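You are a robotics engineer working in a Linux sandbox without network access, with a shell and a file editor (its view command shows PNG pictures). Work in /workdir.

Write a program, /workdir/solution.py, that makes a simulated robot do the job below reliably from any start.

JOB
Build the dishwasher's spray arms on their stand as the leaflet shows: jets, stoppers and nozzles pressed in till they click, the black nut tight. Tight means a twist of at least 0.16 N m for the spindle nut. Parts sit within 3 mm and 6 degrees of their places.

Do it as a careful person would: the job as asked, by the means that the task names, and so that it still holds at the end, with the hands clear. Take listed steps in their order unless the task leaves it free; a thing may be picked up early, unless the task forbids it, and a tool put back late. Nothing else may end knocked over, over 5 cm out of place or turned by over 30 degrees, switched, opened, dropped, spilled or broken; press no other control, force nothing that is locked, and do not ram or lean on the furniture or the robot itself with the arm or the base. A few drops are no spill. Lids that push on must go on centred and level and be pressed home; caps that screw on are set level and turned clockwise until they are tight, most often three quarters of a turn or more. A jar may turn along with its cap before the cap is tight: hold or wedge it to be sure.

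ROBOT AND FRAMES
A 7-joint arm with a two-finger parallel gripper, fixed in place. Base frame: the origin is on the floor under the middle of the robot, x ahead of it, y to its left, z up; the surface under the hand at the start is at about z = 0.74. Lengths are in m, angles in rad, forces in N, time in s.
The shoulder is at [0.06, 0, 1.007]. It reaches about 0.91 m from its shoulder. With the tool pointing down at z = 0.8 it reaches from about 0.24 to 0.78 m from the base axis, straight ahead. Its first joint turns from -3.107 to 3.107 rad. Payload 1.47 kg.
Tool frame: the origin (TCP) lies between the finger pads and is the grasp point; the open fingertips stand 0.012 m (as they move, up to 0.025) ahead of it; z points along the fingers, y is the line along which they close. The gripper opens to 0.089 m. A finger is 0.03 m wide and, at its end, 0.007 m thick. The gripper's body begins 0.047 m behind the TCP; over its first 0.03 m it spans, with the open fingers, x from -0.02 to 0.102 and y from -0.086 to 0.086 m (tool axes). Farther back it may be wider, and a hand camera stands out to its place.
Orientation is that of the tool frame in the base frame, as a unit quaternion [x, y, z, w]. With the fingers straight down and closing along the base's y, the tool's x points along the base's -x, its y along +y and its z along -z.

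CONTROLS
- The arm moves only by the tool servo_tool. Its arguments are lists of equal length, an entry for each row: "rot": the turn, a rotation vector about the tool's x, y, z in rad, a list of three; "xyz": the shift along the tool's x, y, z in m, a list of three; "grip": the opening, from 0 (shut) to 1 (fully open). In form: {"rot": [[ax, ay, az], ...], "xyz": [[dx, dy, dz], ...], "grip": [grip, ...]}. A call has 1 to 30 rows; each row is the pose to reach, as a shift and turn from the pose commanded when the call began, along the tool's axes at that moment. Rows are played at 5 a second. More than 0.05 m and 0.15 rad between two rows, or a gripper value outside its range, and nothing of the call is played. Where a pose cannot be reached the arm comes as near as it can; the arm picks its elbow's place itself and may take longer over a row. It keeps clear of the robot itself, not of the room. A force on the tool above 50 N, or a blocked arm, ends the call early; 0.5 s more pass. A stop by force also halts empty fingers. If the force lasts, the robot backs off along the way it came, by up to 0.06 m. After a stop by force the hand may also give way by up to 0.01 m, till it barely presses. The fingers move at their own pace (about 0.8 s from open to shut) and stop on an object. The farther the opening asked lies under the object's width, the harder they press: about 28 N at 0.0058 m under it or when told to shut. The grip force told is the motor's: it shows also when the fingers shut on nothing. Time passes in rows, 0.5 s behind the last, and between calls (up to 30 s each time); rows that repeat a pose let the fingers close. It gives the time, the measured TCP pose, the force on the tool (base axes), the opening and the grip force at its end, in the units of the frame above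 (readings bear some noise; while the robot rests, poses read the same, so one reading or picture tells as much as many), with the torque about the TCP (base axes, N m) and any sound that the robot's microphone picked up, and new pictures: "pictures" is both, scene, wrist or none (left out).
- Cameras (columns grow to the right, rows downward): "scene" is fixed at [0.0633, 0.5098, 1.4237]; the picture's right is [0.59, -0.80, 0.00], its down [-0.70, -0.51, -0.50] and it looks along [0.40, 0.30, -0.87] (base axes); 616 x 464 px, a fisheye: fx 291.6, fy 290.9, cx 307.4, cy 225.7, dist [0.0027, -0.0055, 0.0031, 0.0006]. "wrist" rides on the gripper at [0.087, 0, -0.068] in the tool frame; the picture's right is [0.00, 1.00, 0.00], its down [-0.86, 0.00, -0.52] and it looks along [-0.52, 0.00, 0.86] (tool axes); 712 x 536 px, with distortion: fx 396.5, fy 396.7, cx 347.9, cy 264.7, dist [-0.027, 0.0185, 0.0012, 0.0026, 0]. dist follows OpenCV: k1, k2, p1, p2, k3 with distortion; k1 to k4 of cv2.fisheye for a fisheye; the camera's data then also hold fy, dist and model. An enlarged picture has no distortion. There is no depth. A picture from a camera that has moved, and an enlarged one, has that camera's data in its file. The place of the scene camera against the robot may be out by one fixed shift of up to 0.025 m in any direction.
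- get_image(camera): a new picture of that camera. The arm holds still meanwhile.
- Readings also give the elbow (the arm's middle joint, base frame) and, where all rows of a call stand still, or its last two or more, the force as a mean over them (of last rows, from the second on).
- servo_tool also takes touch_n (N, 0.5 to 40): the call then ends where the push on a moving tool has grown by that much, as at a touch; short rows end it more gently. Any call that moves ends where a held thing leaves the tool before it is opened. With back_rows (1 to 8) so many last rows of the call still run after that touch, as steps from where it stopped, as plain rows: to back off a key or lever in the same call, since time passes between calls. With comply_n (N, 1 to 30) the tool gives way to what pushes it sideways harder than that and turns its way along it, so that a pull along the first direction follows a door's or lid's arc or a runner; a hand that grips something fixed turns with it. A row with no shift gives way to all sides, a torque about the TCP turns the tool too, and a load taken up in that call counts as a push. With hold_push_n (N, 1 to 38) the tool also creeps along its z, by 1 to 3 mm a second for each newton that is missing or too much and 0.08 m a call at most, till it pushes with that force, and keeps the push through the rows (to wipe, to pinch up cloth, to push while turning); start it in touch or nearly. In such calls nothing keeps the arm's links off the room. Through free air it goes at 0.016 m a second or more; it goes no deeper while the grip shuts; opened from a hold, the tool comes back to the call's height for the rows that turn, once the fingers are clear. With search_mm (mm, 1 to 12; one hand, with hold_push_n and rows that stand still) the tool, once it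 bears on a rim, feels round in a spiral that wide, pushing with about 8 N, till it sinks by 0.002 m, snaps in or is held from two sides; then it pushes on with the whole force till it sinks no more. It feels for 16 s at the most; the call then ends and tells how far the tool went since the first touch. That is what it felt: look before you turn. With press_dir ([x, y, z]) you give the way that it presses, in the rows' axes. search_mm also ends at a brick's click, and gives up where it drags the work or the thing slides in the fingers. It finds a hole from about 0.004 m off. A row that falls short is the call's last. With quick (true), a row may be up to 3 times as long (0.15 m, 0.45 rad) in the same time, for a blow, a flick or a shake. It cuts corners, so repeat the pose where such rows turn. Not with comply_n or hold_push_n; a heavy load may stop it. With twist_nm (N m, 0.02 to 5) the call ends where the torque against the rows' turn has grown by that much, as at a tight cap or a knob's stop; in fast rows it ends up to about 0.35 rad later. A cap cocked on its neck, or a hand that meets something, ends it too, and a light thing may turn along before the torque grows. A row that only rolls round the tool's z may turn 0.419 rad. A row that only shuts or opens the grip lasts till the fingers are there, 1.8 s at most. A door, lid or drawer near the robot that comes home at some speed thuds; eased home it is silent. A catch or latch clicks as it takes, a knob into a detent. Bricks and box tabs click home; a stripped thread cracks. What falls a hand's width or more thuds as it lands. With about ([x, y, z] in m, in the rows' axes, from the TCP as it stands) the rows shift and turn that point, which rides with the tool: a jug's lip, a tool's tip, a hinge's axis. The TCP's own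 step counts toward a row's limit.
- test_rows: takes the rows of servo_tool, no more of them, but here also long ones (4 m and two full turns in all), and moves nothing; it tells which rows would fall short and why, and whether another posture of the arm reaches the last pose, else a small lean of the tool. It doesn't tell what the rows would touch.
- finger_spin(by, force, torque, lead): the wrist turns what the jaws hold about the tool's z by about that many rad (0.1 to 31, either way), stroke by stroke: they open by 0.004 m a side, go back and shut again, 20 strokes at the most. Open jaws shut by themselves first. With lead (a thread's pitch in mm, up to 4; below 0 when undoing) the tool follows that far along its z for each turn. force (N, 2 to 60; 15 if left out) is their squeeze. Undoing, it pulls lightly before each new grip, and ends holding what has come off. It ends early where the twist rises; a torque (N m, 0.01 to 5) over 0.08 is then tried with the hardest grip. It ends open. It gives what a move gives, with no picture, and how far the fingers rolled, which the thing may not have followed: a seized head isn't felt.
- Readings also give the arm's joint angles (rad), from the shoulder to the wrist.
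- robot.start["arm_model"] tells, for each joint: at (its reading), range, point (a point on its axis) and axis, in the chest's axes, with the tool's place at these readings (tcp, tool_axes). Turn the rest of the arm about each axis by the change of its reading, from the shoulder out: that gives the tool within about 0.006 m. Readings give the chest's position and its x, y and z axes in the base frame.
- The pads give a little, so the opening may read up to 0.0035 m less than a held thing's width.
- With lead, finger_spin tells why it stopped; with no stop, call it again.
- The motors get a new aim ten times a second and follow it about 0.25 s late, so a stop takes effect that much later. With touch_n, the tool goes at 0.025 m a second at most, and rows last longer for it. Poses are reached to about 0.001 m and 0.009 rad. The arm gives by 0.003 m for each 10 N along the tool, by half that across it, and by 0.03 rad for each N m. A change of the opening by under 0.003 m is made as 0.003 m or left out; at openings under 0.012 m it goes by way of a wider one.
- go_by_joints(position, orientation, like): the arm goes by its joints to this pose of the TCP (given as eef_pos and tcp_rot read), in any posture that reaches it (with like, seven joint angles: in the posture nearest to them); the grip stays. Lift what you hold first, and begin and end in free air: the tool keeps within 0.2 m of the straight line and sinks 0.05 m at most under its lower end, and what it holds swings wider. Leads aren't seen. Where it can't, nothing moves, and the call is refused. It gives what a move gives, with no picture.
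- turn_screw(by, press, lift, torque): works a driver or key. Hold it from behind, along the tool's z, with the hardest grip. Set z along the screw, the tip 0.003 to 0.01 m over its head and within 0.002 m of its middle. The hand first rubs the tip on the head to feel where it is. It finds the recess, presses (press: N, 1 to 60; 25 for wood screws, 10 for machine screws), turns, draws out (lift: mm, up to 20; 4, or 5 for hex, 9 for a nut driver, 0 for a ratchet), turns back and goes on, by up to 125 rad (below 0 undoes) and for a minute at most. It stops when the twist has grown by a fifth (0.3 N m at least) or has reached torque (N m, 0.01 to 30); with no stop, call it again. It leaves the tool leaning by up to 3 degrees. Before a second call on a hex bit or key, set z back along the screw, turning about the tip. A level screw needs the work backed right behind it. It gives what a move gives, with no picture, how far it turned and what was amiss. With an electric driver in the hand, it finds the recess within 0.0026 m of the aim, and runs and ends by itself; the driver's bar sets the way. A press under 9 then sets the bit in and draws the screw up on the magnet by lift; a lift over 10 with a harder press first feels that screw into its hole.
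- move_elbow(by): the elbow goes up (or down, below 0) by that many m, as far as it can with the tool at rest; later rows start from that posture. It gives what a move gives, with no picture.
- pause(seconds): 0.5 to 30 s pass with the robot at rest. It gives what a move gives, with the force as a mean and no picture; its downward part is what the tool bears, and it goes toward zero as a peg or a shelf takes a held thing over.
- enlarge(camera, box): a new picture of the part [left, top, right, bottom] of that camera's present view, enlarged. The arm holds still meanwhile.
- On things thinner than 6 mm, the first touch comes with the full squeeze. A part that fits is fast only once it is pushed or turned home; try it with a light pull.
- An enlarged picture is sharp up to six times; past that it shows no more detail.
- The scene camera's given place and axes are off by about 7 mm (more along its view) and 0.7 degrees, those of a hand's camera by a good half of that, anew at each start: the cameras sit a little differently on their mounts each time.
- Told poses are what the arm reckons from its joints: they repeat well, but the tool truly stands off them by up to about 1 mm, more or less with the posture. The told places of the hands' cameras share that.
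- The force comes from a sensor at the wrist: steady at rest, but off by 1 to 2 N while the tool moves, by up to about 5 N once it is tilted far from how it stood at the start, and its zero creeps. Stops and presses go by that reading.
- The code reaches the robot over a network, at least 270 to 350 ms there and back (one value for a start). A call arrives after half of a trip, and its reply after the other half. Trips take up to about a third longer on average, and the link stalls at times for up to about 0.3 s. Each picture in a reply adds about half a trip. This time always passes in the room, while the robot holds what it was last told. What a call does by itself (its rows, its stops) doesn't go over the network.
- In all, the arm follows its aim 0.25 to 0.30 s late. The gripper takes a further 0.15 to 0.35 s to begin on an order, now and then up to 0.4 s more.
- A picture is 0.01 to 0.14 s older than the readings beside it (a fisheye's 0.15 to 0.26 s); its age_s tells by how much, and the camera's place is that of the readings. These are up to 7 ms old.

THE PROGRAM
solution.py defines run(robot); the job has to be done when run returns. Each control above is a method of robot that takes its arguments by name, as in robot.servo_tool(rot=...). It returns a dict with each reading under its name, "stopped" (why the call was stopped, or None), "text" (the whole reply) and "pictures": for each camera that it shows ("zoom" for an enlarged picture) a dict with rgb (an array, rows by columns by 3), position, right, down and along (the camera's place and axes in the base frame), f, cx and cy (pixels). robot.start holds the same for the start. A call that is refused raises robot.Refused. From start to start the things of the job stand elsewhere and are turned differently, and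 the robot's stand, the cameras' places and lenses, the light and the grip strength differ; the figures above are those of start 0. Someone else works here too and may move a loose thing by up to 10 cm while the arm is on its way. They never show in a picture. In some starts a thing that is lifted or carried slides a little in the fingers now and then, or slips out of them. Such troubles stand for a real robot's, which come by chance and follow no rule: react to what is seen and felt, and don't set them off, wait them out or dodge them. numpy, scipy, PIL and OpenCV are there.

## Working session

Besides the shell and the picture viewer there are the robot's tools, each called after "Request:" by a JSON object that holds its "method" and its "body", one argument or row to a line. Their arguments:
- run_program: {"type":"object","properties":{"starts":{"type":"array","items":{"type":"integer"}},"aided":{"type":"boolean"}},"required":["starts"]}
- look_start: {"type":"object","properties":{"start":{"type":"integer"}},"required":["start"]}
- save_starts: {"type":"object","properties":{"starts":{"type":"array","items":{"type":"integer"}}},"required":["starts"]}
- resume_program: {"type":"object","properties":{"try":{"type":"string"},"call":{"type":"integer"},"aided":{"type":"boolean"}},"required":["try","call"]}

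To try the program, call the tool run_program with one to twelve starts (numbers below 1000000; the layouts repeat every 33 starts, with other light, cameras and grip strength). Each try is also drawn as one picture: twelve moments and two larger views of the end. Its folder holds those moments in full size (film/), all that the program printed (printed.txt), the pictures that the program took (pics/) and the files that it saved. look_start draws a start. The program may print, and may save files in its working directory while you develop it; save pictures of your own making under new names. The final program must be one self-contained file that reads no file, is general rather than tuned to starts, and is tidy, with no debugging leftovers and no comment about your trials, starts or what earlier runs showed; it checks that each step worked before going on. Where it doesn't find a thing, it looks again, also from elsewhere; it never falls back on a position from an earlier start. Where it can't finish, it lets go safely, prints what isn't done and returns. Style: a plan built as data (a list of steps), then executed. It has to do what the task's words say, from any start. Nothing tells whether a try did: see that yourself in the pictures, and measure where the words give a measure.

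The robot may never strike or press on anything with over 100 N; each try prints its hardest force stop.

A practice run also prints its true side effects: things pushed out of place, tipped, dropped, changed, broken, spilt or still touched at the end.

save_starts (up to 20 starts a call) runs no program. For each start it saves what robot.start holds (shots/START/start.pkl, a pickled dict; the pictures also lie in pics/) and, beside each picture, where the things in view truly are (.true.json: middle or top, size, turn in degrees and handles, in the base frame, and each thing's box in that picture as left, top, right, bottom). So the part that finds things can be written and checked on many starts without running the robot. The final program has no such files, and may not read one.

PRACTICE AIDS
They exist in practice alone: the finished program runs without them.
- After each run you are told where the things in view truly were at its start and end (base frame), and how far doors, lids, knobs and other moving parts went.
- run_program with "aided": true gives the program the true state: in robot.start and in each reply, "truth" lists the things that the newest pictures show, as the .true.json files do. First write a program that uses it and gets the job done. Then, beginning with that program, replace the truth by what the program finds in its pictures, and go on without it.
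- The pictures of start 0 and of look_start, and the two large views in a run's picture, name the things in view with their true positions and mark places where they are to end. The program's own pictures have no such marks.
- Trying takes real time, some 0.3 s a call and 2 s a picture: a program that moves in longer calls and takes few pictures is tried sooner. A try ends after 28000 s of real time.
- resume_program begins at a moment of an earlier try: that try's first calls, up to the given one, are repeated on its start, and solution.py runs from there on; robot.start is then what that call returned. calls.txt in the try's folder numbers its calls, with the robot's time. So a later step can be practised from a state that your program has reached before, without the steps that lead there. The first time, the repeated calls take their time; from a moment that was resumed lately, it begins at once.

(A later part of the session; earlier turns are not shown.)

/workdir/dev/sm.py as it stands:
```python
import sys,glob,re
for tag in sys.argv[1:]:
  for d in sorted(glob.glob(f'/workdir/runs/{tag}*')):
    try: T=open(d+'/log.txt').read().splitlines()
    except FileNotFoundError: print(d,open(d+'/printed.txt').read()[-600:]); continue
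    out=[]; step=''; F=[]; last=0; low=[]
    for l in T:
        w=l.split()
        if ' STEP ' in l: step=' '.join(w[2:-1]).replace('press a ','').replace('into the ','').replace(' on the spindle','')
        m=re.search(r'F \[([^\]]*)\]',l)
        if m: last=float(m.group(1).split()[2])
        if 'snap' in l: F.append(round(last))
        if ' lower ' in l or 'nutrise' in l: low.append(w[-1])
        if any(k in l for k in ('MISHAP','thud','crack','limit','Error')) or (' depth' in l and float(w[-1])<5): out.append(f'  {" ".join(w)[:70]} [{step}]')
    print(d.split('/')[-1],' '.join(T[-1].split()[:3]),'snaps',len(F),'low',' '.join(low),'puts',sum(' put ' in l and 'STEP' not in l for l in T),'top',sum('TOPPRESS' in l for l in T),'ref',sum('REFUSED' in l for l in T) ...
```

Request:
{"method": "run_program", "body": {
  "starts": [116,117,118,119,120,121,122,123,124,125,126,127]
}}

```text
start 116: the program ran to its end; ended at 1523 s after 776 calls; force stops 0; side effects: none; picture: runs/053_start116/film.png
truly, at the start (base frame, m): bearing ring middle [0.535, 0.367, 0.744], turned 34.0 degrees; wash arm middle [0.404, 0.398, 0.749], turned -45.0 degrees; spacer middle [0.708, 0.031, 0.753], turned 10.0 degrees; rinse arm middle [0.278, 0.241, 0.748], turned -43.0 degrees; bearing ring middle [0.753, 0.168, 0.744], turned 49.0 degrees; wash jet middle [0.303, 0.292, 0.748], turned -49.0 degrees; wash jet middle [0.0, 0.478, 0.749], turned 69.0 degrees; wash jet middle [0.05, 0.46, 0.748], turned 10.0 degrees; wash jet middle [0.206, 0.386, 0.748], turned 112.0 degrees; wash jet middle [0.196, 0.753, 0.748], turned -160.0 degrees; wash jet middle [0.102, 0.424, 0.748], turned -163.0 degrees; flush stopper middle [0.005, 0.57, 0.748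], turned -21.0 degrees; flush stopper middle [0.146, 0.491, 0.748], turned -32.0 degrees; rinse nozzle middle [0.368, 0.23, 0.747], turned -90.0 degrees; rinse nozzle middle [0.594, 0.224, 0.747], turned -100.0 degrees; rinse nozzle middle [0.259, 0.187, 0.747], turned -167.0 degrees
truly, at the end (base frame, m): wash arm middle [0.346, 0.346, 0.788], turned -45.0 degrees; spacer middle [0.347, 0.346, 0.81], turned 60.0 degrees; rinse arm middle [0.346, 0.346, 0.831], turned -135.0 degrees; bearing ring middle [0.346, 0.346, 0.843], turned 86.0 degrees; wash jet middle [0.311, 0.382, 0.801], turned -169.0 degrees; wash jet middle [0.255, 0.438, 0.801], turned -165.0 degrees; wash jet middle [0.41, 0.282, 0.801], turned -95.0 degrees; wash jet middle [0.381, 0.311, 0.801], turned -88.0 degrees; wash jet middle [0.438, 0.254, 0.801], turned -131.0 degrees; wash jet middle [0.283, 0.41, 0.801], turned -170.0 degrees; flush stopper middle [0.226, 0.467, 0.801], turned -159.0 degrees; flush stopper middle [0.466, 0.226, 0.801], turned -91.0 degrees; rinse nozzle middle [0.302, 0.302, 0.842], turned 135.0 degrees; rinse nozzle middle [0.433, 0.432, 0.842], turned -45.0 degrees; rinse nozzle middle [0.39, 0.39, 0.842], turned 99.0 degrees; rinse nozzle middle [0.259, 0.26, 0.842], turned -83.0 degrees
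The spray arms are built.

start 117: the program ran to its end; ended at 1555 s after 768 calls; force stops 0; side effects: none; picture: runs/053_start117/film.png
truly, at the start (base frame, m): bearing ring middle [0.642, -0.059, 0.744], turned -77.0 degrees; wash arm middle [0.486, 0.304, 0.749], turned 135.0 degrees; spacer middle [0.729, 0.161, 0.753], turned -104.0 degrees; rinse arm middle [0.337, 0.204, 0.748], turned 128.0 degrees; bearing ring middle [0.454, 0.028, 0.744], turned 130.0 degrees; wash jet middle [0.373, 0.616, 0.749], turned 144.0 degrees; wash jet middle [0.178, 0.333, 0.749], turned 107.0 degrees; wash jet middle [0.126, 0.344, 0.748], turned 46.0 degrees; wash jet middle [0.473, 0.511, 0.748], turned -140.0 degrees; wash jet middle [0.062, 0.411, 0.748], turned -2.0 degrees; wash jet middle [0.178, 0.407, 0.748], turned 36.0 degrees; flush stopper middle [0.046, 0.506, 0.748], turned 35.0 degrees; flush stopper middle [0.242, 0.379, 0.748], turned -136.0 degrees; rinse nozzle middle [0.52, 0.427, 0.747], turned -159.0 degrees; rinse nozzle middle [0.542, 0.367, 0.747], turned 144.0 degrees; rinse nozzle middle [0.739, 0.108, 0.747], turned -147.0 degrees
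truly, at the end (base frame, m): bearing ring middle [0.381, 0.311, 0.843], turned -29.0 degrees; wash arm middle [0.382, 0.311, 0.788], turned -45.0 degrees; spacer middle [0.382, 0.311, 0.81], turned -75.0 degrees; rinse arm middle [0.381, 0.311, 0.831], turned 44.0 degrees; wash jet middle [0.445, 0.247, 0.801], turned -20.0 degrees; wash jet middle [0.346, 0.346, 0.801], turned -148.0 degrees; wash jet middle [0.318, 0.375, 0.801], turned 179.0 degrees; wash jet middle [0.473, 0.219, 0.801], turned -130.0 degrees; wash jet middle [0.29, 0.403, 0.801], turned -170.0 degrees; wash jet middle [0.417, 0.275, 0.801], turned -89.0 degrees; flush stopper middle [0.262, 0.431, 0.801], turned -164.0 degrees; flush stopper middle [0.501, 0.19, 0.801], turned 9.0 degrees; rinse nozzle middle [0.47, 0.395, 0.842], turned 120.0 degrees; rinse nozzle middle [0.337, 0.268, 0.843], turned 125.0 degrees; rinse nozzle middle [0.293, 0.227, 0.843], turned 135.0 degrees; rinse nozzle middle [0.426, 0.354, 0.842], turned -47.0 degrees
The spray arms are built.

start 118: the program ran to its end; ended at 1689 s after 863 calls; force stops 0; side effects: none; picture: runs/053_start118/film.png
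truly, at the start (base frame, m): bearing ring middle [0.735, 0.131, 0.744], turned -57.0 degrees; wash arm middle [0.534, 0.322, 0.749], turned -44.0 degrees; spacer middle [0.573, -0.099, 0.753], turned -7.0 degrees; rinse arm middle [0.293, 0.201, 0.748], turned -49.0 degrees; bearing ring middle [0.472, 0.092, 0.744], turned 60.0 degrees; wash jet middle [0.353, 0.456, 0.748], turned 150.0 degrees; wash jet middle [0.364, 0.41, 0.748], turned 52.0 degrees; wash jet middle [0.364, 0.228, 0.748], turned -127.0 degrees; wash jet middle [0.487, 0.28, 0.748], turned -45.0 degrees; wash jet middle [0.239, 0.337, 0.748], turned -163.0 degrees; wash jet middle [0.268, 0.356, 0.749], turned -149.0 degrees; flush stopper middle [0.251, 0.298, 0.749], turned -15.0 degrees; flush stopper middle [0.548, 0.422, 0.748], turned -163.0 degrees; rinse nozzle middle [0.494, 0.22, 0.755], turned -91.0 degrees; rinse nozzle middle [0.504, 0.06, 0.747], turned 38.0 degrees; rinse nozzle middle [0.407, 0.261, 0.755], turned 170.0 degrees
truly, at the end (base frame, m): bearing ring middle [0.452, 0.24, 0.843], turned -40.0 degrees; wash arm middle [0.452, 0.24, 0.788], turned 135.0 degrees; spacer middle [0.453, 0.24, 0.81], turned 36.0 degrees; rinse arm middle [0.452, 0.24, 0.831], turned -136.0 degrees; wash jet middle [0.544, 0.148, 0.801], turned -117.0 degrees; wash jet middle [0.388, 0.304, 0.801], turned -2.0 degrees; wash jet middle [0.417, 0.276, 0.801], turned 91.0 degrees; wash jet middle [0.488, 0.205, 0.801], turned -135.0 degrees; wash jet middle [0.36, 0.332, 0.801], turned 97.0 degrees; wash jet middle [0.516, 0.177, 0.801], turned 30.0 degrees; flush stopper middle [0.332, 0.36, 0.801], turned -32.0 degrees; flush stopper middle [0.572, 0.12, 0.801], turned -163.0 degrees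; rinse nozzle middle [0.364, 0.156, 0.843], turned 118.0 degrees; rinse nozzle middle [0.497, 0.283, 0.842], turned 135.0 degrees; rinse nozzle middle [0.407, 0.197, 0.843], turned 147.0 degrees; rinse nozzle middle [0.54, 0.325, 0.842], turned 140.0 degrees
The spray arms are built.

start 119: the program ran to its end; ended at 1005 s after 585 calls; force stops 0; side effects: wa rinse is still touched; picture: runs/053_start119/film.png
truly, at the start (base frame, m): bearing ring middle [0.737, 0.302, 0.744], turned -86.0 degrees; wash arm middle [0.413, 0.421, 0.749], turned 127.0 degrees; spacer middle [0.475, -0.005, 0.753], turned -138.0 degrees; rinse arm middle [0.267, 0.228, 0.748], turned -26.0 degrees; bearing ring middle [0.598, 0.194, 0.744], turned -97.0 degrees; wash jet middle [0.276, 0.709, 0.749], turned 8.0 degrees; wash jet middle [0.122, 0.408, 0.749], turned -146.0 degrees; wash jet middle [0.11, 0.718, 0.748], turned 35.0 degrees; wash jet middle [0.062, 0.617, 0.748], turned -85.0 degrees; wash jet middle [0.035, 0.434, 0.748], turned -67.0 degrees; wash jet middle [0.295, 0.32, 0.748], turned -73.0 degrees; flush stopper middle [-0.001, 0.503, 0.748], turned -8.0 degrees; flush stopper middle [0.164, 0.384, 0.748], turned -87.0 degrees; rinse nozzle middle [0.634, 0.053, 0.747], turned 153.0 degrees; rinse nozzle middle [0.434, 0.127, 0.747], turned -110.0 degrees; rinse nozzle middle [0.81, 0.244, 0.747], turned -35.0 degrees
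truly, at the end (base frame, m): bearing ring middle [0.737, 0.302, 0.744], turned -86.0 degrees; wash arm middle [0.346, 0.346, 0.788], turned 135.0 degrees; spacer middle [0.346, 0.346, 0.81], turned -86.0 degrees; rinse arm middle [0.346, 0.346, 0.888], turned -135.0 degrees; wash jet middle [0.255, 0.439, 0.801], turned 179.0 degrees; wash jet middle [0.311, 0.382, 0.801], turned -142.0 degrees; wash jet middle [0.283, 0.41, 0.801], turned 108.0 degrees; wash jet middle [0.41, 0.283, 0.801], turned -19.0 degrees; wash jet middle [0.382, 0.311, 0.801], turned -91.0 degrees; wash jet middle [0.438, 0.254, 0.801], turned -111.0 degrees; flush stopper middle [0.466, 0.226, 0.801], turned -105.0 degrees; flush stopper middle [0.226, 0.467, 0.801], turned -166.0 degrees; rinse nozzle middle [0.634, 0.053, 0.747], turned 153.0 degrees; rinse nozzle middle [0.434, 0.127, 0.747], turned -110.0 degrees; rinse nozzle middle [0.81, 0.244, 0.747], turned -35.0 degrees; rinse nozzle middle [0.683, 0.221, 0.747], turned 20.0 degrees
press a jet into the wash arm at -0.090 m: the fingers missed the jet
press a jet into the wash arm at -0.090 m: the part slipped out of the fingers
press a jet into the wash arm at -0.130 m: the jet isn't where it was
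put the rinse arm on the spindle: the rinse arm doesn't go down the spindle
Traceback (most recent call last):
  File "solution.py", line 2356, in run
    try: _run(_R(robot))
         ~~~~^^^^^^^^^^^
  File "solution.py", line 2266, in run
    if not attempt(builder, step):
           ~~~~~~~^^^^^^^^^^^^^^^
  File "solution.py", line 2342, in attempt
    return _attempt(b,step,*a,**k)
  File "solution.py", line 2254, in attempt
    builder.recover()
    ~~~~~~~~~~~~~~~^^
  File "solution.py", line 1925, in recover
    self.put_down()
    ~~~~~~~~~~~~~^^
  File "solution.py", line 2313, in g
    r=f(*a,**k); post(r,*a,**k); return r
  File "solution.py", line 1865, in put_down
    landing = self.travel(self.planner.landings(held.part, held.grip), "a free spot")
  File "solution.py", line 1668, in travel
    for reach in islice(reaches, 5):
                 ~~~~~~^^^^^^^^^^^^
  File "solution.py", line 1418, in landings
    outcomes = [resting(kind, spot, side * pointing, 0.0) for side in ((1, -1) if tipped else (1,))]
                ~~~~~~~^^^^^^^^^^^^^^^^^^^^^^^^^^^^^^^^^^
  File "solution.py", line 611, in resting
    height = kind.length / 2 - kind.stem_length * (axis[2] > 0) if abs(axis[2]) > 0.7 else 0.96 * kind.radius
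                                                                                                  ^^^^^^^^^^^
AttributeError: 'Slab' object has no attribute 'radius'

start 120: the program ran to its end; ended at 1646 s after 840 calls; force stops 0; side effects: none; picture: runs/053_start120/film.png
truly, at the start (base frame, m): bearing ring middle [0.546, -0.078, 0.744], turned 122.0 degrees; wash arm middle [0.534, 0.298, 0.749], turned -47.0 degrees; spacer middle [0.782, 0.117, 0.753], turned 92.0 degrees; rinse arm middle [0.424, 0.094, 0.748], turned -43.0 degrees; bearing ring middle [0.587, -0.11, 0.744], turned -46.0 degrees; wash jet middle [0.213, 0.257, 0.748], turned -128.0 degrees; wash jet middle [0.423, 0.526, 0.749], turned -29.0 degrees; wash jet middle [0.399, 0.277, 0.756], turned -154.0 degrees; wash jet middle [0.364, 0.178, 0.748], turned -160.0 degrees; wash jet middle [0.122, 0.488, 0.748], turned -54.0 degrees; wash jet middle [0.333, 0.621, 0.748], turned -54.0 degrees; flush stopper middle [0.384, 0.341, 0.756], turned 58.0 degrees; flush stopper middle [0.286, 0.632, 0.748], turned 51.0 degrees; rinse nozzle middle [0.881, 0.038, 0.747], turned -88.0 degrees; rinse nozzle middle [0.356, 0.09, 0.747], turned 17.0 degrees; rinse nozzle middle [0.662, 0.286, 0.747], turned -40.0 degrees
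truly, at the end (base frame, m): wash arm middle [0.452, 0.24, 0.788], turned 135.0 degrees; rinse arm middle [0.452, 0.24, 0.831], turned -136.0 degrees; wash jet middle [0.388, 0.304, 0.801], turned 102.0 degrees; wash jet middle [0.516, 0.177, 0.801], turned -120.0 degrees; wash jet middle [0.488, 0.205, 0.801], turned -133.0 degrees; wash jet middle [0.417, 0.275, 0.801], turned -21.0 degrees; wash jet middle [0.544, 0.149, 0.801], turned -118.0 degrees; wash jet middle [0.36, 0.332, 0.801], turned 97.0 degrees; flush stopper middle [0.332, 0.36, 0.801], turned -165.0 degrees; flush stopper middle [0.573, 0.12, 0.801], turned -124.0 degrees; rinse nozzle middle [0.539, 0.326, 0.843], turned 168.0 degrees; rinse nozzle middle [0.365, 0.155, 0.843], turned 104.0 degrees; rinse nozzle middle [0.408, 0.197, 0.843], turned 53.0 degrees; rinse nozzle middle [0.496, 0.284, 0.843], turned 133.0 degrees; spindle nut middle [0.453, 0.241, 0.859], turned 140.0 degrees; jet board middle [0.247, 0.46, 0.747], turned -45.0 degrees
press a jet into the wash arm at +0.090 m: the part slipped out of the fingers
press a nozzle into the rinse arm at -0.062 m: the part slipped out of the fingers
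The spray arms are built.

start 121: the program ran to its end; ended at 1833 s after 955 calls; force stops 0; side effects: none; picture: runs/053_start121/film.png
truly, at the start (base frame, m): bearing ring middle [0.467, 0.17, 0.744], turned 179.0 degrees; wash arm middle [0.521, 0.447, 0.749], turned -30.0 degrees; spacer middle [0.605, -0.019, 0.753], turned -67.0 degrees; rinse arm middle [0.29, 0.28, 0.748], turned -37.0 degrees; bearing ring middle [0.638, 0.23, 0.744], turned -166.0 degrees; wash jet middle [0.274, 0.767, 0.748], turned 57.0 degrees; wash jet middle [0.081, 0.51, 0.749], turned 147.0 degrees; wash jet middle [0.228, 0.446, 0.748], turned 111.0 degrees; wash jet middle [0.274, 0.522, 0.748], turned -103.0 degrees; wash jet middle [0.143, 0.67, 0.748], turned -21.0 degrees; wash jet middle [0.314, 0.424, 0.756], turned -65.0 degrees; flush stopper middle [0.401, 0.628, 0.748], turned -157.0 degrees; flush stopper middle [0.127, 0.419, 0.748], turned 160.0 degrees; rinse nozzle middle [0.748, 0.413, 0.747], turned -141.0 degrees; rinse nozzle middle [0.56, 0.23, 0.755], turned 144.0 degrees; rinse nozzle middle [0.363, 0.373, 0.755], turned -62.0 degrees
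truly, at the end (base frame, m): wash arm middle [0.417, 0.346, 0.788], turned 135.0 degrees; spacer middle [0.417, 0.346, 0.81], turned -44.0 degrees; rinse arm middle [0.417, 0.346, 0.831], turned -136.0 degrees; bearing ring middle [0.417, 0.346, 0.843], turned -145.0 degrees; wash jet middle [0.509, 0.254, 0.801], turned 167.0 degrees; wash jet middle [0.353, 0.41, 0.801], turned 111.0 degrees; wash jet middle [0.452, 0.311, 0.801], turned -95.0 degrees; wash jet middle [0.325, 0.438, 0.801], turned 168.0 degrees; wash jet middle [0.481, 0.283, 0.801], turned -100.0 degrees; wash jet middle [0.381, 0.381, 0.801], turned 175.0 degrees; flush stopper middle [0.537, 0.226, 0.801], turned -173.0 degrees; flush stopper middle [0.296, 0.466, 0.801], turned -158.0 degrees; rinse nozzle middle [0.505, 0.431, 0.842], turned -81.0 degrees; rinse nozzle middle [0.329, 0.261, 0.842], turned 121.0 degrees; rinse nozzle middle [0.461, 0.389, 0.842], turned 70.0 degrees; rinse nozzle middle [0.372, 0.303, 0.842], turned 103.0 degrees
clear the stand: the fingers missed the nozzle
press a jet into the wash arm at +0.130 m: the part slipped out of the fingers
press a stopper into the wash arm at +0.170 m: the part slipped out of the fingers
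put the spacer on the spindle: the part slipped out of the fingers
The spray arms are built.

start 122: the program ran to its end; ended at 1844 s after 936 calls; force stops 0; side effects: none; picture: runs/053_start122/film.png
truly, at the start (base frame, m): bearing ring middle [0.701, 0.485, 0.744], turned -165.0 degrees; wash arm middle [0.406, 0.454, 0.749], turned 131.0 degrees; spacer middle [0.613, 0.452, 0.753], turned -171.0 degrees; rinse arm middle [0.233, 0.287, 0.748], turned -45.0 degrees; bearing ring middle [0.411, 0.054, 0.744], turned 69.0 degrees; wash jet middle [0.114, 0.471, 0.748], turned -111.0 degrees; wash jet middle [0.14, 0.441, 0.749], turned 165.0 degrees; wash jet middle [0.355, 0.37, 0.756], turned 72.0 degrees; wash jet middle [0.073, 0.413, 0.748], turned -161.0 degrees; wash jet middle [0.266, 0.664, 0.748], turned 26.0 degrees; wash jet middle [0.354, 0.616, 0.748], turned 158.0 degrees; flush stopper middle [0.254, 0.401, 0.756], turned 25.0 degrees; rinse nozzle middle [0.222, 0.233, 0.747], turned 169.0 degrees; rinse nozzle middle [0.548, 0.213, 0.747], turned 39.0 degrees; rinse nozzle middle [0.669, 0.245, 0.747], turned -69.0 degrees; rinse nozzle middle [0.601, 0.204, 0.747], turned -161.0 degrees
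truly, at the end (base frame, m): bearing ring middle [0.311, 0.382, 0.843], turned -142.0 degrees; wash arm middle [0.311, 0.382, 0.788], turned 135.0 degrees; rinse arm middle [0.311, 0.382, 0.831], turned -135.0 degrees; wash jet middle [0.247, 0.445, 0.801], turned -135.0 degrees; wash jet middle [0.374, 0.318, 0.801], turned -170.0 degrees; wash jet middle [0.219, 0.474, 0.801], turned -16.0 degrees; wash jet middle [0.275, 0.417, 0.801], turned -170.0 degrees; wash jet middle [0.346, 0.346, 0.801], turned 5.0 degrees; wash jet middle [0.403, 0.29, 0.801], turned -70.0 degrees; flush stopper middle [0.431, 0.261, 0.801], turned -86.0 degrees; flush stopper middle [0.191, 0.502, 0.801], turned -133.0 degrees; rinse nozzle middle [0.225, 0.295, 0.842], turned -80.0 degrees; rinse nozzle middle [0.268, 0.338, 0.843], turned -44.0 degrees; rinse nozzle middle [0.354, 0.426, 0.842], turned -44.0 degrees; rinse nozzle middle [0.397, 0.468, 0.842], turned -51.0 degrees; spindle nut middle [0.311, 0.382, 0.859], turned 69.0 degrees
press a jet into the wash arm at -0.050 m: the fingers missed the jet
press a jet into the wash arm at -0.090 m: the part slipped out of the fingers
The spray arms are built.

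start 123: the program ran to its end; ended at 1491 s after 762 calls; force stops 0; side effects: none; picture: runs/053_start123/film.png
truly, at the start (base frame, m): bearing ring middle [0.715, 0.328, 0.744], turned -168.0 degrees; wash arm middle [0.521, 0.562, 0.749], turned -51.0 degrees; spacer middle [0.55, 0.414, 0.753], turned -104.0 degrees; rinse arm middle [0.419, 0.294, 0.748], turned 133.0 degrees; bearing ring middle [0.579, 0.159, 0.744], turned -101.0 degrees; wash jet middle [0.443, 0.391, 0.756], turned -100.0 degrees; wash jet middle [0.432, 0.19, 0.748], turned -44.0 degrees; wash jet middle [0.372, 0.247, 0.749], turned -126.0 degrees; wash jet middle [0.397, 0.565, 0.748], turned -81.0 degrees; wash jet middle [0.267, 0.392, 0.748], turned -114.0 degrees; flush stopper middle [0.442, 0.512, 0.748], turned 134.0 degrees; rinse nozzle middle [0.751, 0.147, 0.747], turned -45.0 degrees; rinse nozzle middle [0.881, 0.224, 0.747], turned 74.0 degrees; rinse nozzle middle [0.506, 0.144, 0.747], turned 64.0 degrees; rinse nozzle middle [0.73, -0.016, 0.747], turned -58.0 degrees; spindle nut middle [0.598, 0.367, 0.75], turned 54.0 degrees
truly, at the end (base frame, m): wash arm middle [0.488, 0.346, 0.788], turned -45.0 degrees; spacer middle [0.488, 0.346, 0.81], turned -104.0 degrees; rinse arm middle [0.488, 0.346, 0.831], turned 45.0 degrees; wash jet middle [0.452, 0.382, 0.801], turned -98.0 degrees; wash jet middle [0.424, 0.41, 0.801], turned -167.0 degrees; wash jet middle [0.523, 0.311, 0.801], turned -73.0 degrees; wash jet middle [0.58, 0.255, 0.801], turned -135.0 degrees; wash jet middle [0.551, 0.283, 0.801], turned -133.0 degrees; wash jet middle [0.395, 0.438, 0.801], turned -147.0 degrees; flush stopper middle [0.367, 0.466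, 0.801], turned -139.0 degrees; flush stopper middle [0.608, 0.226, 0.801], turned -122.0 degrees; rinse nozzle middle [0.532, 0.39, 0.842], turned 128.0 degrees; rinse nozzle middle [0.575, 0.432, 0.843], turned 107.0 degrees; rinse nozzle middle [0.444, 0.303, 0.843], turned 134.0 degrees; rinse nozzle middle [0.401, 0.261, 0.843], turned 132.0 degrees; spindle nut middle [0.488, 0.347, 0.859], turned 119.0 degrees
The spray arms are built.

start 124: the program ran to its end; ended at 1914 s after 1001 calls; force stops 0; side effects: none; picture: runs/053_start124/film.png
truly, at the start (base frame, m): bearing ring middle [0.73, 0.122, 0.744], turned -75.0 degrees; wash arm middle [0.601, 0.371, 0.749], turned -90.0 degrees; spacer middle [0.405, -0.092, 0.753], turned -60.0 degrees; rinse arm middle [0.367, 0.389, 0.748], turned -92.0 degrees; bearing ring middle [0.334, 0.194, 0.744], turned -161.0 degrees; wash jet middle [0.545, 0.468, 0.748], turned 171.0 degrees; wash jet middle [0.577, 0.587, 0.748], turned 102.0 degrees; wash jet middle [0.335, 0.622, 0.748], turned -169.0 degrees; wash jet middle [0.357, 0.665, 0.748], turned 54.0 degrees; wash jet middle [0.498, 0.737, 0.748], turned 151.0 degrees; wash jet middle [0.436, 0.404, 0.752], turned 150.0 degrees; flush stopper middle [0.3, 0.375, 0.748], turned 131.0 degrees; flush stopper middle [0.658, 0.397, 0.748], turned -122.0 degrees; rinse nozzle middle [0.415, 0.191, 0.747], turned 10.0 degrees; rinse nozzle middle [0.514, 0.32, 0.755], turned 51.0 degrees; rinse nozzle middle [0.546, 0.407, 0.747], turned -89.0 degrees
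truly, at the end (base frame, m): bearing ring middle [0.49, 0.35, 0.843], turned 51.0 degrees; wash arm middle [0.49, 0.35, 0.788], turned -90.0 degrees; spacer middle [0.49, 0.35, 0.81], turned 2.0 degrees; rinse arm middle [0.49, 0.35, 0.831], turned -180.0 degrees; wash jet middle [0.49, 0.44, 0.801], turned 168.0 degrees; wash jet middle [0.49, 0.48, 0.801], turned -166.0 degrees; wash jet middle [0.49, 0.26, 0.801], turned 111.0 degrees; wash jet middle [0.49, 0.4, 0.801], turned -180.0 degrees; wash jet middle [0.49, 0.22, 0.801], turned 175.0 degrees; wash jet middle [0.49, 0.3, 0.801], turned -42.0 degrees; flush stopper middle [0.49, 0.52, 0.801], turned 179.0 degrees; flush stopper middle [0.49, 0.18, 0.801], turned 10.0 degrees; rinse nozzle middle [0.428, 0.35, 0.843], turned -90.0 degrees; rinse nozzle middle [0.368, 0.349, 0.842], turned -55.0 degrees; rinse nozzle middle [0.551, 0.35, 0.842], turned -59.0 degrees; rinse nozzle middle [0.612, 0.35, 0.842], turned -91.0 degrees
press a jet into the wash arm at -0.050 m: the part slipped out of the fingers
press a jet into the wash arm at +0.050 m: the part slipped out of the fingers
put the spacer on the spindle: the spacer isn't where it was
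put the bearing ring on the spindle: the part slipped out of the fingers
The spray arms are built.

start 125: the program ran to its end; ended at 1018 s after 593 calls; force stops 0; side effects: wa rinse is still touched; picture: runs/053_start125/film.png
truly, at the start (base frame, m): bearing ring middle [0.644, 0.151, 0.744], turned 95.0 degrees; wash arm middle [0.428, 0.428, 0.749], turned -44.0 degrees; spacer middle [0.507, 0.441, 0.753], turned -82.0 degrees; rinse arm middle [0.144, 0.324, 0.748], turned -35.0 degrees; bearing ring middle [0.789, 0.177, 0.744], turned -114.0 degrees; wash jet middle [0.242, 0.426, 0.756], turned -166.0 degrees; wash jet middle [0.32, 0.389, 0.756], turned -154.0 degrees; wash jet middle [0.195, 0.391, 0.748], turned -105.0 degrees; wash jet middle [0.294, 0.219, 0.748], turned 144.0 degrees; flush stopper middle [0.412, 0.528, 0.748], turned 92.0 degrees; flush stopper middle [0.312, 0.631, 0.748], turned 59.0 degrees; rinse nozzle middle [0.607, 0.197, 0.747], turned -11.0 degrees; rinse nozzle middle [0.62, 0.031, 0.747], turned -39.0 degrees; rinse nozzle middle [0.333, 0.257, 0.747], turned -51.0 degrees; rinse nozzle middle [0.387, 0.293, 0.755], turned -117.0 degrees; spindle nut middle [0.534, 0.228, 0.75], turned -53.0 degrees
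truly, at the end (base frame, m): wash arm middle [0.347, 0.346, 0.788], turned -45.0 degrees; spacer middle [0.346, 0.346, 0.81], turned -17.0 degrees; rinse arm middle [0.347, 0.346, 0.889], turned -135.0 degrees; wash jet middle [0.312, 0.382, 0.801], turned 66.0 degrees; wash jet middle [0.283, 0.41, 0.801], turned -115.0 degrees; wash jet middle [0.255, 0.439, 0.801], turned -125.0 degrees; wash jet middle [0.41, 0.282, 0.801], turned -96.0 degrees; wash jet middle [0.382, 0.311, 0.801], turned -2.0 degrees; wash jet middle [0.438, 0.254, 0.801], turned -68.0 degrees; flush stopper middle [0.227, 0.467, 0.801], turned -159.0 degrees; flush stopper middle [0.466, 0.226, 0.801], turned -102.0 degrees; rinse nozzle middle [0.607, 0.197, 0.747], turned -11.0 degrees; rinse nozzle middle [0.62, 0.031, 0.747], turned -39.0 degrees; rinse nozzle middle [0.333, 0.257, 0.747], turned -51.0 degrees; rinse nozzle middle [0.398, 0.123, 0.747], turned 109.0 degrees; spindle nut middle [0.534, 0.228, 0.75], turned -53.0 degrees
clear the stand: the fingers missed the jet
put the rinse arm on the spindle: the rinse arm doesn't go down the spindle
Traceback (most recent call last):
  File "solution.py", line 2356, in run
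    try: _run(_R(robot))
         ~~~~^^^^^^^^^^^
  File "solution.py", line 2266, in run
    if not attempt(builder, step):
           ~~~~~~~^^^^^^^^^^^^^^^
  File "solution.py", line 2342, in attempt
    return _attempt(b,step,*a,**k)
  File "solution.py", line 2254, in attempt
    builder.recover()
    ~~~~~~~~~~~~~~~^^
  File "solution.py", line 1925, in recover
    self.put_down()
    ~~~~~~~~~~~~~^^
  File "solution.py", line 2313, in g
    r=f(*a,**k); post(r,*a,**k); return r
  File "solution.py", line 1865, in put_down
    landing = self.travel(self.planner.landings(held.part, held.grip), "a free spot")
  File "solution.py", line 1668, in travel
    for reach in islice(reaches, 5):
                 ~~~~~~^^^^^^^^^^^^
  File "solution.py", line 1418, in landings
    outcomes = [resting(kind, spot, side * pointing, 0.0) for side in ((1, -1) if tipped else (1,))]
                ~~~~~~~^^^^^^^^^^^^^^^^^^^^^^^^^^^^^^^^^^
  File "solution.py", line 611, in resting
    height = kind.length / 2 - kind.stem_length * (axis[2] > 0) if abs(axis[2]) > 0.7 else 0.96 * kind.radius
                                                                                                  ^^^^^^^^^^^
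AttributeError: 'Slab' object has no attribute 'radius'

start 126: the program ran to its end; ended at 1905 s after 938 calls; force stops 0; side effects: none; picture: runs/053_start126/film.png
truly, at the start (base frame, m): bearing ring middle [0.764, 0.195, 0.744], turned 122.0 degrees; wash arm middle [0.472, 0.415, 0.749], turned 135.0 degrees; spacer middle [0.859, 0.225, 0.753], turned 147.0 degrees; rinse arm middle [0.347, 0.271, 0.748], turned -34.0 degrees; bearing ring middle [0.443, 0.104, 0.744], turned -153.0 degrees; wash jet middle [0.281, 0.445, 0.756], turned 33.0 degrees; wash jet middle [0.331, 0.183, 0.748], turned -175.0 degrees; wash jet middle [0.227, 0.708, 0.748], turned 129.0 degrees; wash jet middle [0.319, 0.483, 0.756], turned -113.0 degrees; wash jet middle [0.358, 0.403, 0.756], turned -81.0 degrees; wash jet middle [0.213, 0.435, 0.748], turned -1.0 degrees; flush stopper middle [0.47, 0.284, 0.756], turned 85.0 degrees; flush stopper middle [0.459, 0.557, 0.748], turned -169.0 degrees; rinse nozzle middle [0.696, 0.18, 0.747], turned -36.0 degrees; rinse nozzle middle [0.801, 0.285, 0.747], turned 44.0 degrees; rinse nozzle middle [0.428, 0.299, 0.755], turned 44.0 degrees
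truly, at the end (base frame, m): wash arm middle [0.417, 0.346, 0.788], turned -45.0 degrees; rinse arm middle [0.417, 0.346, 0.831], turned -135.0 degrees; wash jet middle [0.481, 0.283, 0.801], turned -107.0 degrees; wash jet middle [0.381, 0.382, 0.801], turned -179.0 degrees; wash jet middle [0.509, 0.255, 0.801], turned -122.0 degrees; wash jet middle [0.325, 0.438, 0.801], turned -180.0 degrees; wash jet middle [0.353, 0.41, 0.801], turned -135.0 degrees; wash jet middle [0.452, 0.311, 0.801], turned -94.0 degrees; flush stopper middle [0.296, 0.466, 0.801], turned -172.0 degrees; flush stopper middle [0.537, 0.226, 0.801], turned -152.0 degrees; rinse nozzle middle [0.331, 0.26, 0.843], turned 136.0 degrees; rinse nozzle middle [0.502, 0.433, 0.842], turned 131.0 degrees; rinse nozzle middle [0.46, 0.39, 0.842], turned -58.0 degrees; rinse nozzle middle [0.373, 0.302, 0.843], turned 108.0 degrees; spindle nut middle [0.417, 0.346, 0.859], turned 119.0 degrees; nozzle board middle [0.59, 0.095, 0.747], turned -45.0 degrees
put the spacer on the spindle: the spacer isn't where it was
press a nozzle into the rinse arm at +0.122 m: the part slipped out of the fingers
The spray arms are built.

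start 127: the program ran to its end; ended at 1407 s after 712 calls; force stops 0; side effects: none; picture: runs/053_start127/film.png
truly, at the start (base frame, m): bearing ring middle [0.656, 0.085, 0.744], turned 11.0 degrees; wash arm middle [0.537, 0.34, 0.749], turned 137.0 degrees; spacer middle [0.412, 0.161, 0.753], turned 5.0 degrees; rinse arm middle [0.26, 0.297, 0.748], turned -64.0 degrees; bearing ring middle [0.572, 0.183, 0.744], turned -139.0 degrees; wash jet middle [0.347, 0.632, 0.748], turned 2.0 degrees; wash jet middle [0.328, 0.453, 0.749], turned 9.0 degrees; wash jet middle [0.115, 0.412, 0.748], turned 148.0 degrees; wash jet middle [0.386, 0.386, 0.748], turned -39.0 degrees; wash jet middle [0.315, 0.566, 0.748], turned -85.0 degrees; wash jet middle [0.514, 0.455, 0.748], turned -158.0 degrees; flush stopper middle [0.289, 0.521, 0.748], turned 58.0 degrees; rinse nozzle middle [0.393, 0.103, 0.747], turned -43.0 degrees; rinse nozzle middle [0.623, 0.166, 0.747], turned -85.0 degrees; rinse nozzle middle [0.536, -0.039, 0.747], turned -161.0 degrees; rinse nozzle middle [0.691, 0.298, 0.747], turned 171.0 degrees
truly, at the end (base frame, m): bearing ring middle [0.381, 0.311, 0.843], turned 46.0 degrees; wash arm middle [0.381, 0.311, 0.788], turned -45.0 degrees; spacer middle [0.382, 0.311, 0.81], turned 26.0 degrees; rinse arm middle [0.381, 0.311, 0.831], turned -135.0 degrees; wash jet middle [0.474, 0.219, 0.801], turned -90.0 degrees; wash jet middle [0.346, 0.346, 0.801], turned -31.0 degrees; wash jet middle [0.318, 0.374, 0.801], turned -175.0 degrees; wash jet middle [0.445, 0.247, 0.801], turned -95.0 degrees; wash jet middle [0.417, 0.276, 0.801], turned -93.0 degrees; wash jet middle [0.289, 0.403, 0.801],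 turned 165.0 degrees; flush stopper middle [0.261, 0.431, 0.801], turned -163.0 degrees; flush stopper middle [0.502, 0.191, 0.801], turned -109.0 degrees; rinse nozzle middle [0.338, 0.267, 0.843], turned 133.0 degrees; rinse nozzle middle [0.425, 0.355, 0.843], turned 137.0 degrees; rinse nozzle middle [0.467, 0.397, 0.842], turned 134.0 degrees; rinse nozzle middle [0.295, 0.224, 0.842], turned -46.0 degrees
The spray arms are built.
```

```bash
cd /workdir/dev; python3 sm.py 053 | cut -c1-170 | head -70
```

```text
053_start116 776 END 1207s snaps 12 low -1.4 -0.8 -0.7 -1.2 0.1 -0.4 7.4 0.2 puts 4 top 2 ref 0
053_start117 768 END 1234s snaps 12 low -1.4 0.2 -0.3 -0.3 0.8 0.4 8.5 1.1 puts 4 top 0 ref 0
053_start118 863 END 1313s snaps 12 low -1.3 0.5 -0.1 0.3 0.4 0.1 8.0 0.2 puts 9 top 2 ref 0
053_start119 585 END 831s snaps 8 low -1.5 0.8 -0.8 4.6 2.5 puts 3 top 2 ref 0
  180 MISHAP the fingers missed the jet [ 60.5 632.7 27.8] [jet wash arm at -0.090 m]
  206 MISHAP the part slipped out of the fingers [196.2 605.2 91.9] [jet wash arm at -0.090 m]
  303 MISHAP the jet isn't where it was [285.2 317.5 86.6] [jet wash arm at -0.130 m]
  584 MISHAP the rinse arm doesn't go down the spindle [370.7 370.8 171. [put the rinse arm]
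  AttributeError: 'Slab' object has no attribute 'radius' [put the rinse arm]
053_start120 840 END 1341s snaps 12 low -2.1 0.4 -0.6 0.1 0.5 -0.1 8.3 0.8 puts 6 top 0 ref 0
  281 MISHAP the part slipped out of the fingers [480.8 437.6 93.1] [jet wash arm at +0.090 m]
  631 MISHAP the part slipped out of the fingers [674.6 277. 67.1] [nozzle rinse arm at -0.062 m]
053_start121 955 END 1425s snaps 12 low -0.7 -0.4 -3.7 0.0 -0.1 0.3 0.1 8.1 0.6 puts 8 top 2 ref 0
  38 MISHAP the fingers missed the nozzle [363.7 371.5 34.6] [clear the stand]
  389 MISHAP the part slipped out of the fingers [116.9 639.2 88.9] [jet wash arm at +0.130 m]
  509 MISHAP the part slipped out of the fingers [401.1 627.1 65.3] [stopper wash arm at +0.170 m]
  610 servo_tool thud stopped in row 11: the held thing left the tool; t [put the spacer]
  610 MISHAP the part slipped out of the fingers [597.4 166.1 141.3] [put the spacer]
053_start122 936 END 1452s snaps 12 low -2.3 -0.1 -0.2 -0.7 -0.0 -0.3 7.6 0.1 puts 9 top 2 ref 0
  135 MISHAP the fingers missed the jet [555. 429.6 27.5] [jet wash arm at -0.050 m]
  259 servo_tool thud stopped in row 3: the held thing left the tool; th [jet wash arm at -0.090 m]
  259 MISHAP the part slipped out of the fingers [299.8 509.5 140.2] [jet wash arm at -0.090 m]
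053_start123 762 END 1261s snaps 12 low -2.1 0.3 -0.4 -0.9 0.4 0.2 8.3 0.8 puts 3 top 2 ref 0
053_start124 1001 END 1456s snaps 12 low -2.1 -0.3 -0.4 -0.2 -4.3 0.2 0.1 8.0 0.1 puts 7 top 1 ref 0
  135 MISHAP the part slipped out of the fingers [415.7 555.8 96. ] [jet wash arm at -0.050 m]
  213 MISHAP the part slipped out of the fingers [581.1 294.4 49.6] [jet wash arm at +0.050 m]
  640 MISHAP the spacer isn't where it was [403.4 -90.9 86.8] [put the spacer]
  663 MISHAP there is no way to a point of view [346. 94.4 317.1] [put the spacer]
  742 servo_tool thud stopped in row 13: the held thing left the tool; t [put the bearing ring]
  742 MISHAP the part slipped out of the fingers [539.3 300.2 287.3] [put the bearing ring]
053_start125 593 END 829s snaps 8 low -0.9 -0.3 -0.2 3.4 2.9 puts 5 top 1 ref 0
  91 MISHAP the fingers missed the jet [246.5 418. 34.6] [clear the stand]
  592 MISHAP the rinse arm doesn't go down the spindle [371.5 370.6 172. [put the rinse arm]
  AttributeError: 'Slab' object has no attribute 'radius' [put the rinse arm]
053_start126 938 END 1461s snaps 12 low -2.2 -0.2 0.2 -0.1 0.2 0.1 7.9 0.2 puts 11 top 1 ref 0
  568 MISHAP the spacer isn't where it was [855.1 224.3 88.8] [put the spacer]
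  866 MISHAP the part slipped out of the fingers [630.2 274.8 72.7] [nozzle rinse arm at +0.122 m]
053_start127 712 END 1149s snaps 12 low -2.0 0.3 -0.2 -0.1 -0.0 0.0 7.9 0.5 puts 3 top 1 ref 0
```

```bash
cd /workdir/dev; for s in 119 125 116; do echo == $s; awk '/STEP put the rinse/{f=1} f{print} /MISHAP|STEP put the bearing/{if(f&&n++>=0)exit}' ../runs/053_start$s/log.txt | cut -c1-170 | grep -v refit; done
```

```text
== 119
551 STEP put the rinse arm on the spindle 759s
557   rim 6.6 [270.  225.1  16. ] [-3.   1.6  0. ]
558  grip rinse arm [267.  226.6   8. ] [-0.9   0.44  0.  ] rank 0 lean 0.0 roll 0.0 shift -0.035 op 0.03 w 20.0
559     mv [235.4 242.2  26.2] d [-0.2  0.  -0.4] F [-0.3  0.1  0.1] T [0.03 0.08 0.02] o 29.6 
560     mv [235.5 242.3  26.5] d [-0.1  0.1 -0.1] F [0.2 0.9 0.6] T [0.   0.12 0.03] o 20.1 
561     mv [235.8 241.7  86.4] d [ 0.2 -0.5 -0.2] F [-0.3 -0.1 -1.6] T [0.1  0.14 0.01] o 20.1 
566   held 6.6 [-35.    0.   10.6] [-1.   0.1  0.8] [-0.044 -0.004  0.001]
568     mv [370.3 371.  154.7] d [-0.4  0.3 -0. ] F [ 0.  -0.3 -0.3] T [0.05 0.09 0.02] o 20.1 
569     mv [370.8 371.1 115.3] d [0.  0.  0.5] F [ 0.  -0.3  1.7] T [0.   0.15 0.02] o 20.1 touch
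570     mv [370.8 371.2 115.1] d [0.  0.1 2.3] F [0.  0.  3.3] T [-0.09  0.2   0.02] o 20.1 
571   GIVEWAY False
572     mv [370.5 370.7 114.8] d [0. 0. 0.] F [0.5 1.1 0. ] T [0.05 0.04 0.01] o 20.1 touch
573     mv [370.5 370.8 114.7] d [0.  0.1 1.9] F [-0.3 -0.1  2.9] T [-0.06  0.15  0.02] o 20.1 
574   GIVEWAY False
575     mv [370.5 370.7 114.3] d [0.  0.  0.5] F [-0.5 -0.4  1.5] T [0.   0.11 0.02] o 20.1 touch
576     mv [370.7 370.9 114. ] d [0.2 0.2 2.2] F [-0.5 -0.3  3.3] T [-0.06  0.14  0.02] o 20.1 
577   GIVEWAY False
578     mv [370.6 370.7 114.1] d [0.  0.  0.8] F [0.1 0.4 2.8] T [-0.05  0.16  0.01] o 20.1 touch
579     mv [370.7 370.8 113.9] d [0.1 0.1 2.6] F [-0.6 -0.5  5.2] T [-0.15  0.25  0.02] o 20.1 
580   GIVEWAY False
580   lower False 4.6
581     mv [370.6 370.5 122.2] d [ 0.   0.  -0.1] F [ 0.7  1.2 -0.4] T [0.09 0.02 0.01] o 20.1 touch
582     mv [370.7 370.5 124.9] d [0.1 0.  0.6] F [ 1.8  2.  -0.6] T [0.13 0.02 0.02] o 20.1 
583   GIVEWAY True
584     mv [370.7 370.8 171.2] d [-0.4 -0.3  0.6] F [ 0.2  0.3 -0.1] T [0.02 0.13 0.02] o 20.1 
584   lower True 2.5
584 MISHAP the rinse arm doesn't go down the spindle [370.7 370.8 171.2]
== 125
551 STEP put the rinse arm on the spindle 750s
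556   rim 6.6 [142.7 325.8  16. ] [ 1.3 -2.6  0. ]
557  grip rinse arm [144.  323.2   8. ] [-0.82  0.57  0.  ] rank 0 lean 0.0 roll 0.0 shift -0.035 op 0.03 w 20.0
558     mv [115.4 343.2  26.8] d [ 0.1 -0.   0.2] F [ 0.  -0.2  0. ] T [ 0.04 -0.09  0.  ] o 29.6 
559     mv [115.4 343.2  26.8] d [ 0.1 -0.   0.2] F [0.3 0.7 0.6] T [ 0.03 -0.07  0.02] o 20.0 
560     mv [115.4 343.   86.6] d [ 0.1 -0.2  0. ] F [ 0.   0.4 -1.6] T [-0.01 -0.04  0.  ] o 20.0 
565   held 6.6 [-35.    0.   10.6] [ 4.9 -0.   1. ] [-0.063  0.004  0.002]
567     mv [366.6 367.  155.9] d [-0.4 -0.   0.3] F [0.1 0.6 0.2] T [ 0.02 -0.13 -0.01] o 20.0 
568     mv [367.8 367.6 150.3] d [0.  0.  0.5] F [1.1 0.5 1.5] T [-0.01 -0.07  0.  ] o 20.0 touch
569     mv [367.8 367.7 150.1] d [0.  0.1 2.3] F [1.6 1.1 3.8] T [-0.03 -0.08  0.  ] o 20.0 
570   GIVEWAY True
571     mv [369.1 369.2 138.4] d [0.  0.  0.1] F [2.6 2.2 0.4] T [ 0.07 -0.15  0.  ] o 20.0 touch
572     mv [369.1 369.2 138.4] d [0.  0.  2.1] F [3.2 2.4 3.4] T [ 0.01 -0.11  0.01] o 20.0 
573   GIVEWAY True
574     mv [370.8 370.5 128.4] d [ 0.  0. -0.] F [ 1.4  1.  -0.1] T [ 0.06 -0.13  0.  ] o 20.0 touch
575     mv [370.7 370.6 127.3] d [-0.1  0.1  0.9] F [0.2 0.4 0.3] T [ 0.01 -0.16 -0.01] o 20.0 
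576   GIVEWAY False
577     mv [370.9 370.7 118.8] d [ 0.   0.  -2.2] F [ 3.5  3.5 -7.2] T [ 0.17 -0.16 -0.02] o 20.0 touch
578     mv [370.9 370.6 118.9] d [ 0.  -0.1 -0.1] F [ 4.2  3.9 -4.7] T [ 0.12 -0.1  -0.02] o 20.0 
579   GIVEWAY True
580     mv [371.4 370.9 115. ] d [ 0.   0.  -0.2] F [-0.9 -1.2 -0.6] T [ 0.02 -0.14  0.01] o 20.0 touch
581     mv [371.5 371.1 114.5] d [0.1 0.2 1.3] F [-2.9 -4.   5.2] T [-0.19  0.13  0.01] o 20.0 
582   GIVEWAY True
583     mv [371.4 370.9 114.7] d [ 0.   0.  -0.1] F [-0.2 -0.4 -0.2] T [ 0.06 -0.12  0.  ] o 20.0 touch
584     mv [371.4 371.  114.5] d [0.  0.1 1.7] F [-0.1 -0.7  2.8] T [-0.04 -0.01  0.  ] o 20.0 
585   GIVEWAY False
586     mv [371.2 370.7 113.8] d [0.  0.  0.7] F [0.3 0.3 2.4] T [-0.06 -0.06  0.  ] o 20.0 touch
587     mv [371.2 370.7 113.7] d [0.  0.  2.6] F [-0.1 -0.2  3.5] T [-0.09 -0.03  0.  ] o 20.0 
588   GIVEWAY False
588   lower False 3.4
589     mv [371.1 370.7 113.9] d [0.  0.  0.1] F [0.3 0.7 0.2] T [ 0.   -0.14  0.  ] o 20.0 touch
590     mv [371.1 370.7 116.3] d [0.  0.  0.5] F [ 1.9  2.  -0.9] T [ 0.04 -0.15 -0.01] o 20.0 
591   GIVEWAY True
592     mv [371.5 370.6 172.5] d [-0.2 -0.7  1.1] F [ 0.5  0.  -0.4] T [ 0.   -0.05  0.  ] o 20.0 
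592   lower True 2.9
592 MISHAP the rinse arm doesn't go down the spindle [371.5 370.6 172.5]
== 116
500 STEP put the rinse arm on the spindle 644s
505   rim 6.6 [276.8 238.8  16. ] [0.4 0.6 0. ]
506  grip rinse arm [277.3 239.3   8. ] [-0.74  0.68  0.  ] rank 0 lean 0.0 roll 0.0 shift -0.035 op 0.03 w 20.0
507     mv [251.5 262.8  26.2] d [-0.  -0.2 -0.4] F [ 0.  -0.1 -0.4] T [ 0.01 -0.06  0.  ] o 30.0 
508     mv [251.6 263.   26.4] d [ 0.1 -0.  -0.2] F [ 0.1 -0.1 -0.1] T [ 0.01 -0.04  0.01] o 20.1 
509     mv [251.2 262.8  86.2] d [-0.3 -0.2 -0.4] F [-0.1 -0.1 -1.5] T [ 0.04 -0.03  0.01] o 20.1 
514   held 6.6 [-35.    0.   10.6] [-3.6  0.1  3.4] [-0.006 -0.002 -0.   ]
516     mv [369.3 368.4 155.2] d [-0.2 -0.2 -0.1] F [0.2 0.1 0. ] T [ 0.01 -0.08  0.  ] o 20.1 
517     mv [369.2 370.  115.2] d [0.  0.  0.2] F [-0.1  2.5  0.6] T [ 0.08 -0.05 -0.07] o 20.1 touch
518     mv [369.3 370.2 114.4] d [0.1 0.2 1.4] F [0.7 3.6 1.2] T [ 0.05 -0.05 -0.08] o 20.1 
519   GIVEWAY True
520     mv [369.8 370.1 109.2] d [ 0.4 -1.   0.8] F [-1.1  2.5  1.5] T [ 0.03 -0.02 -0.08] o 20.1 
520   lower True -1.2
523 STEP put the bearing ring on the spindle 686s
```

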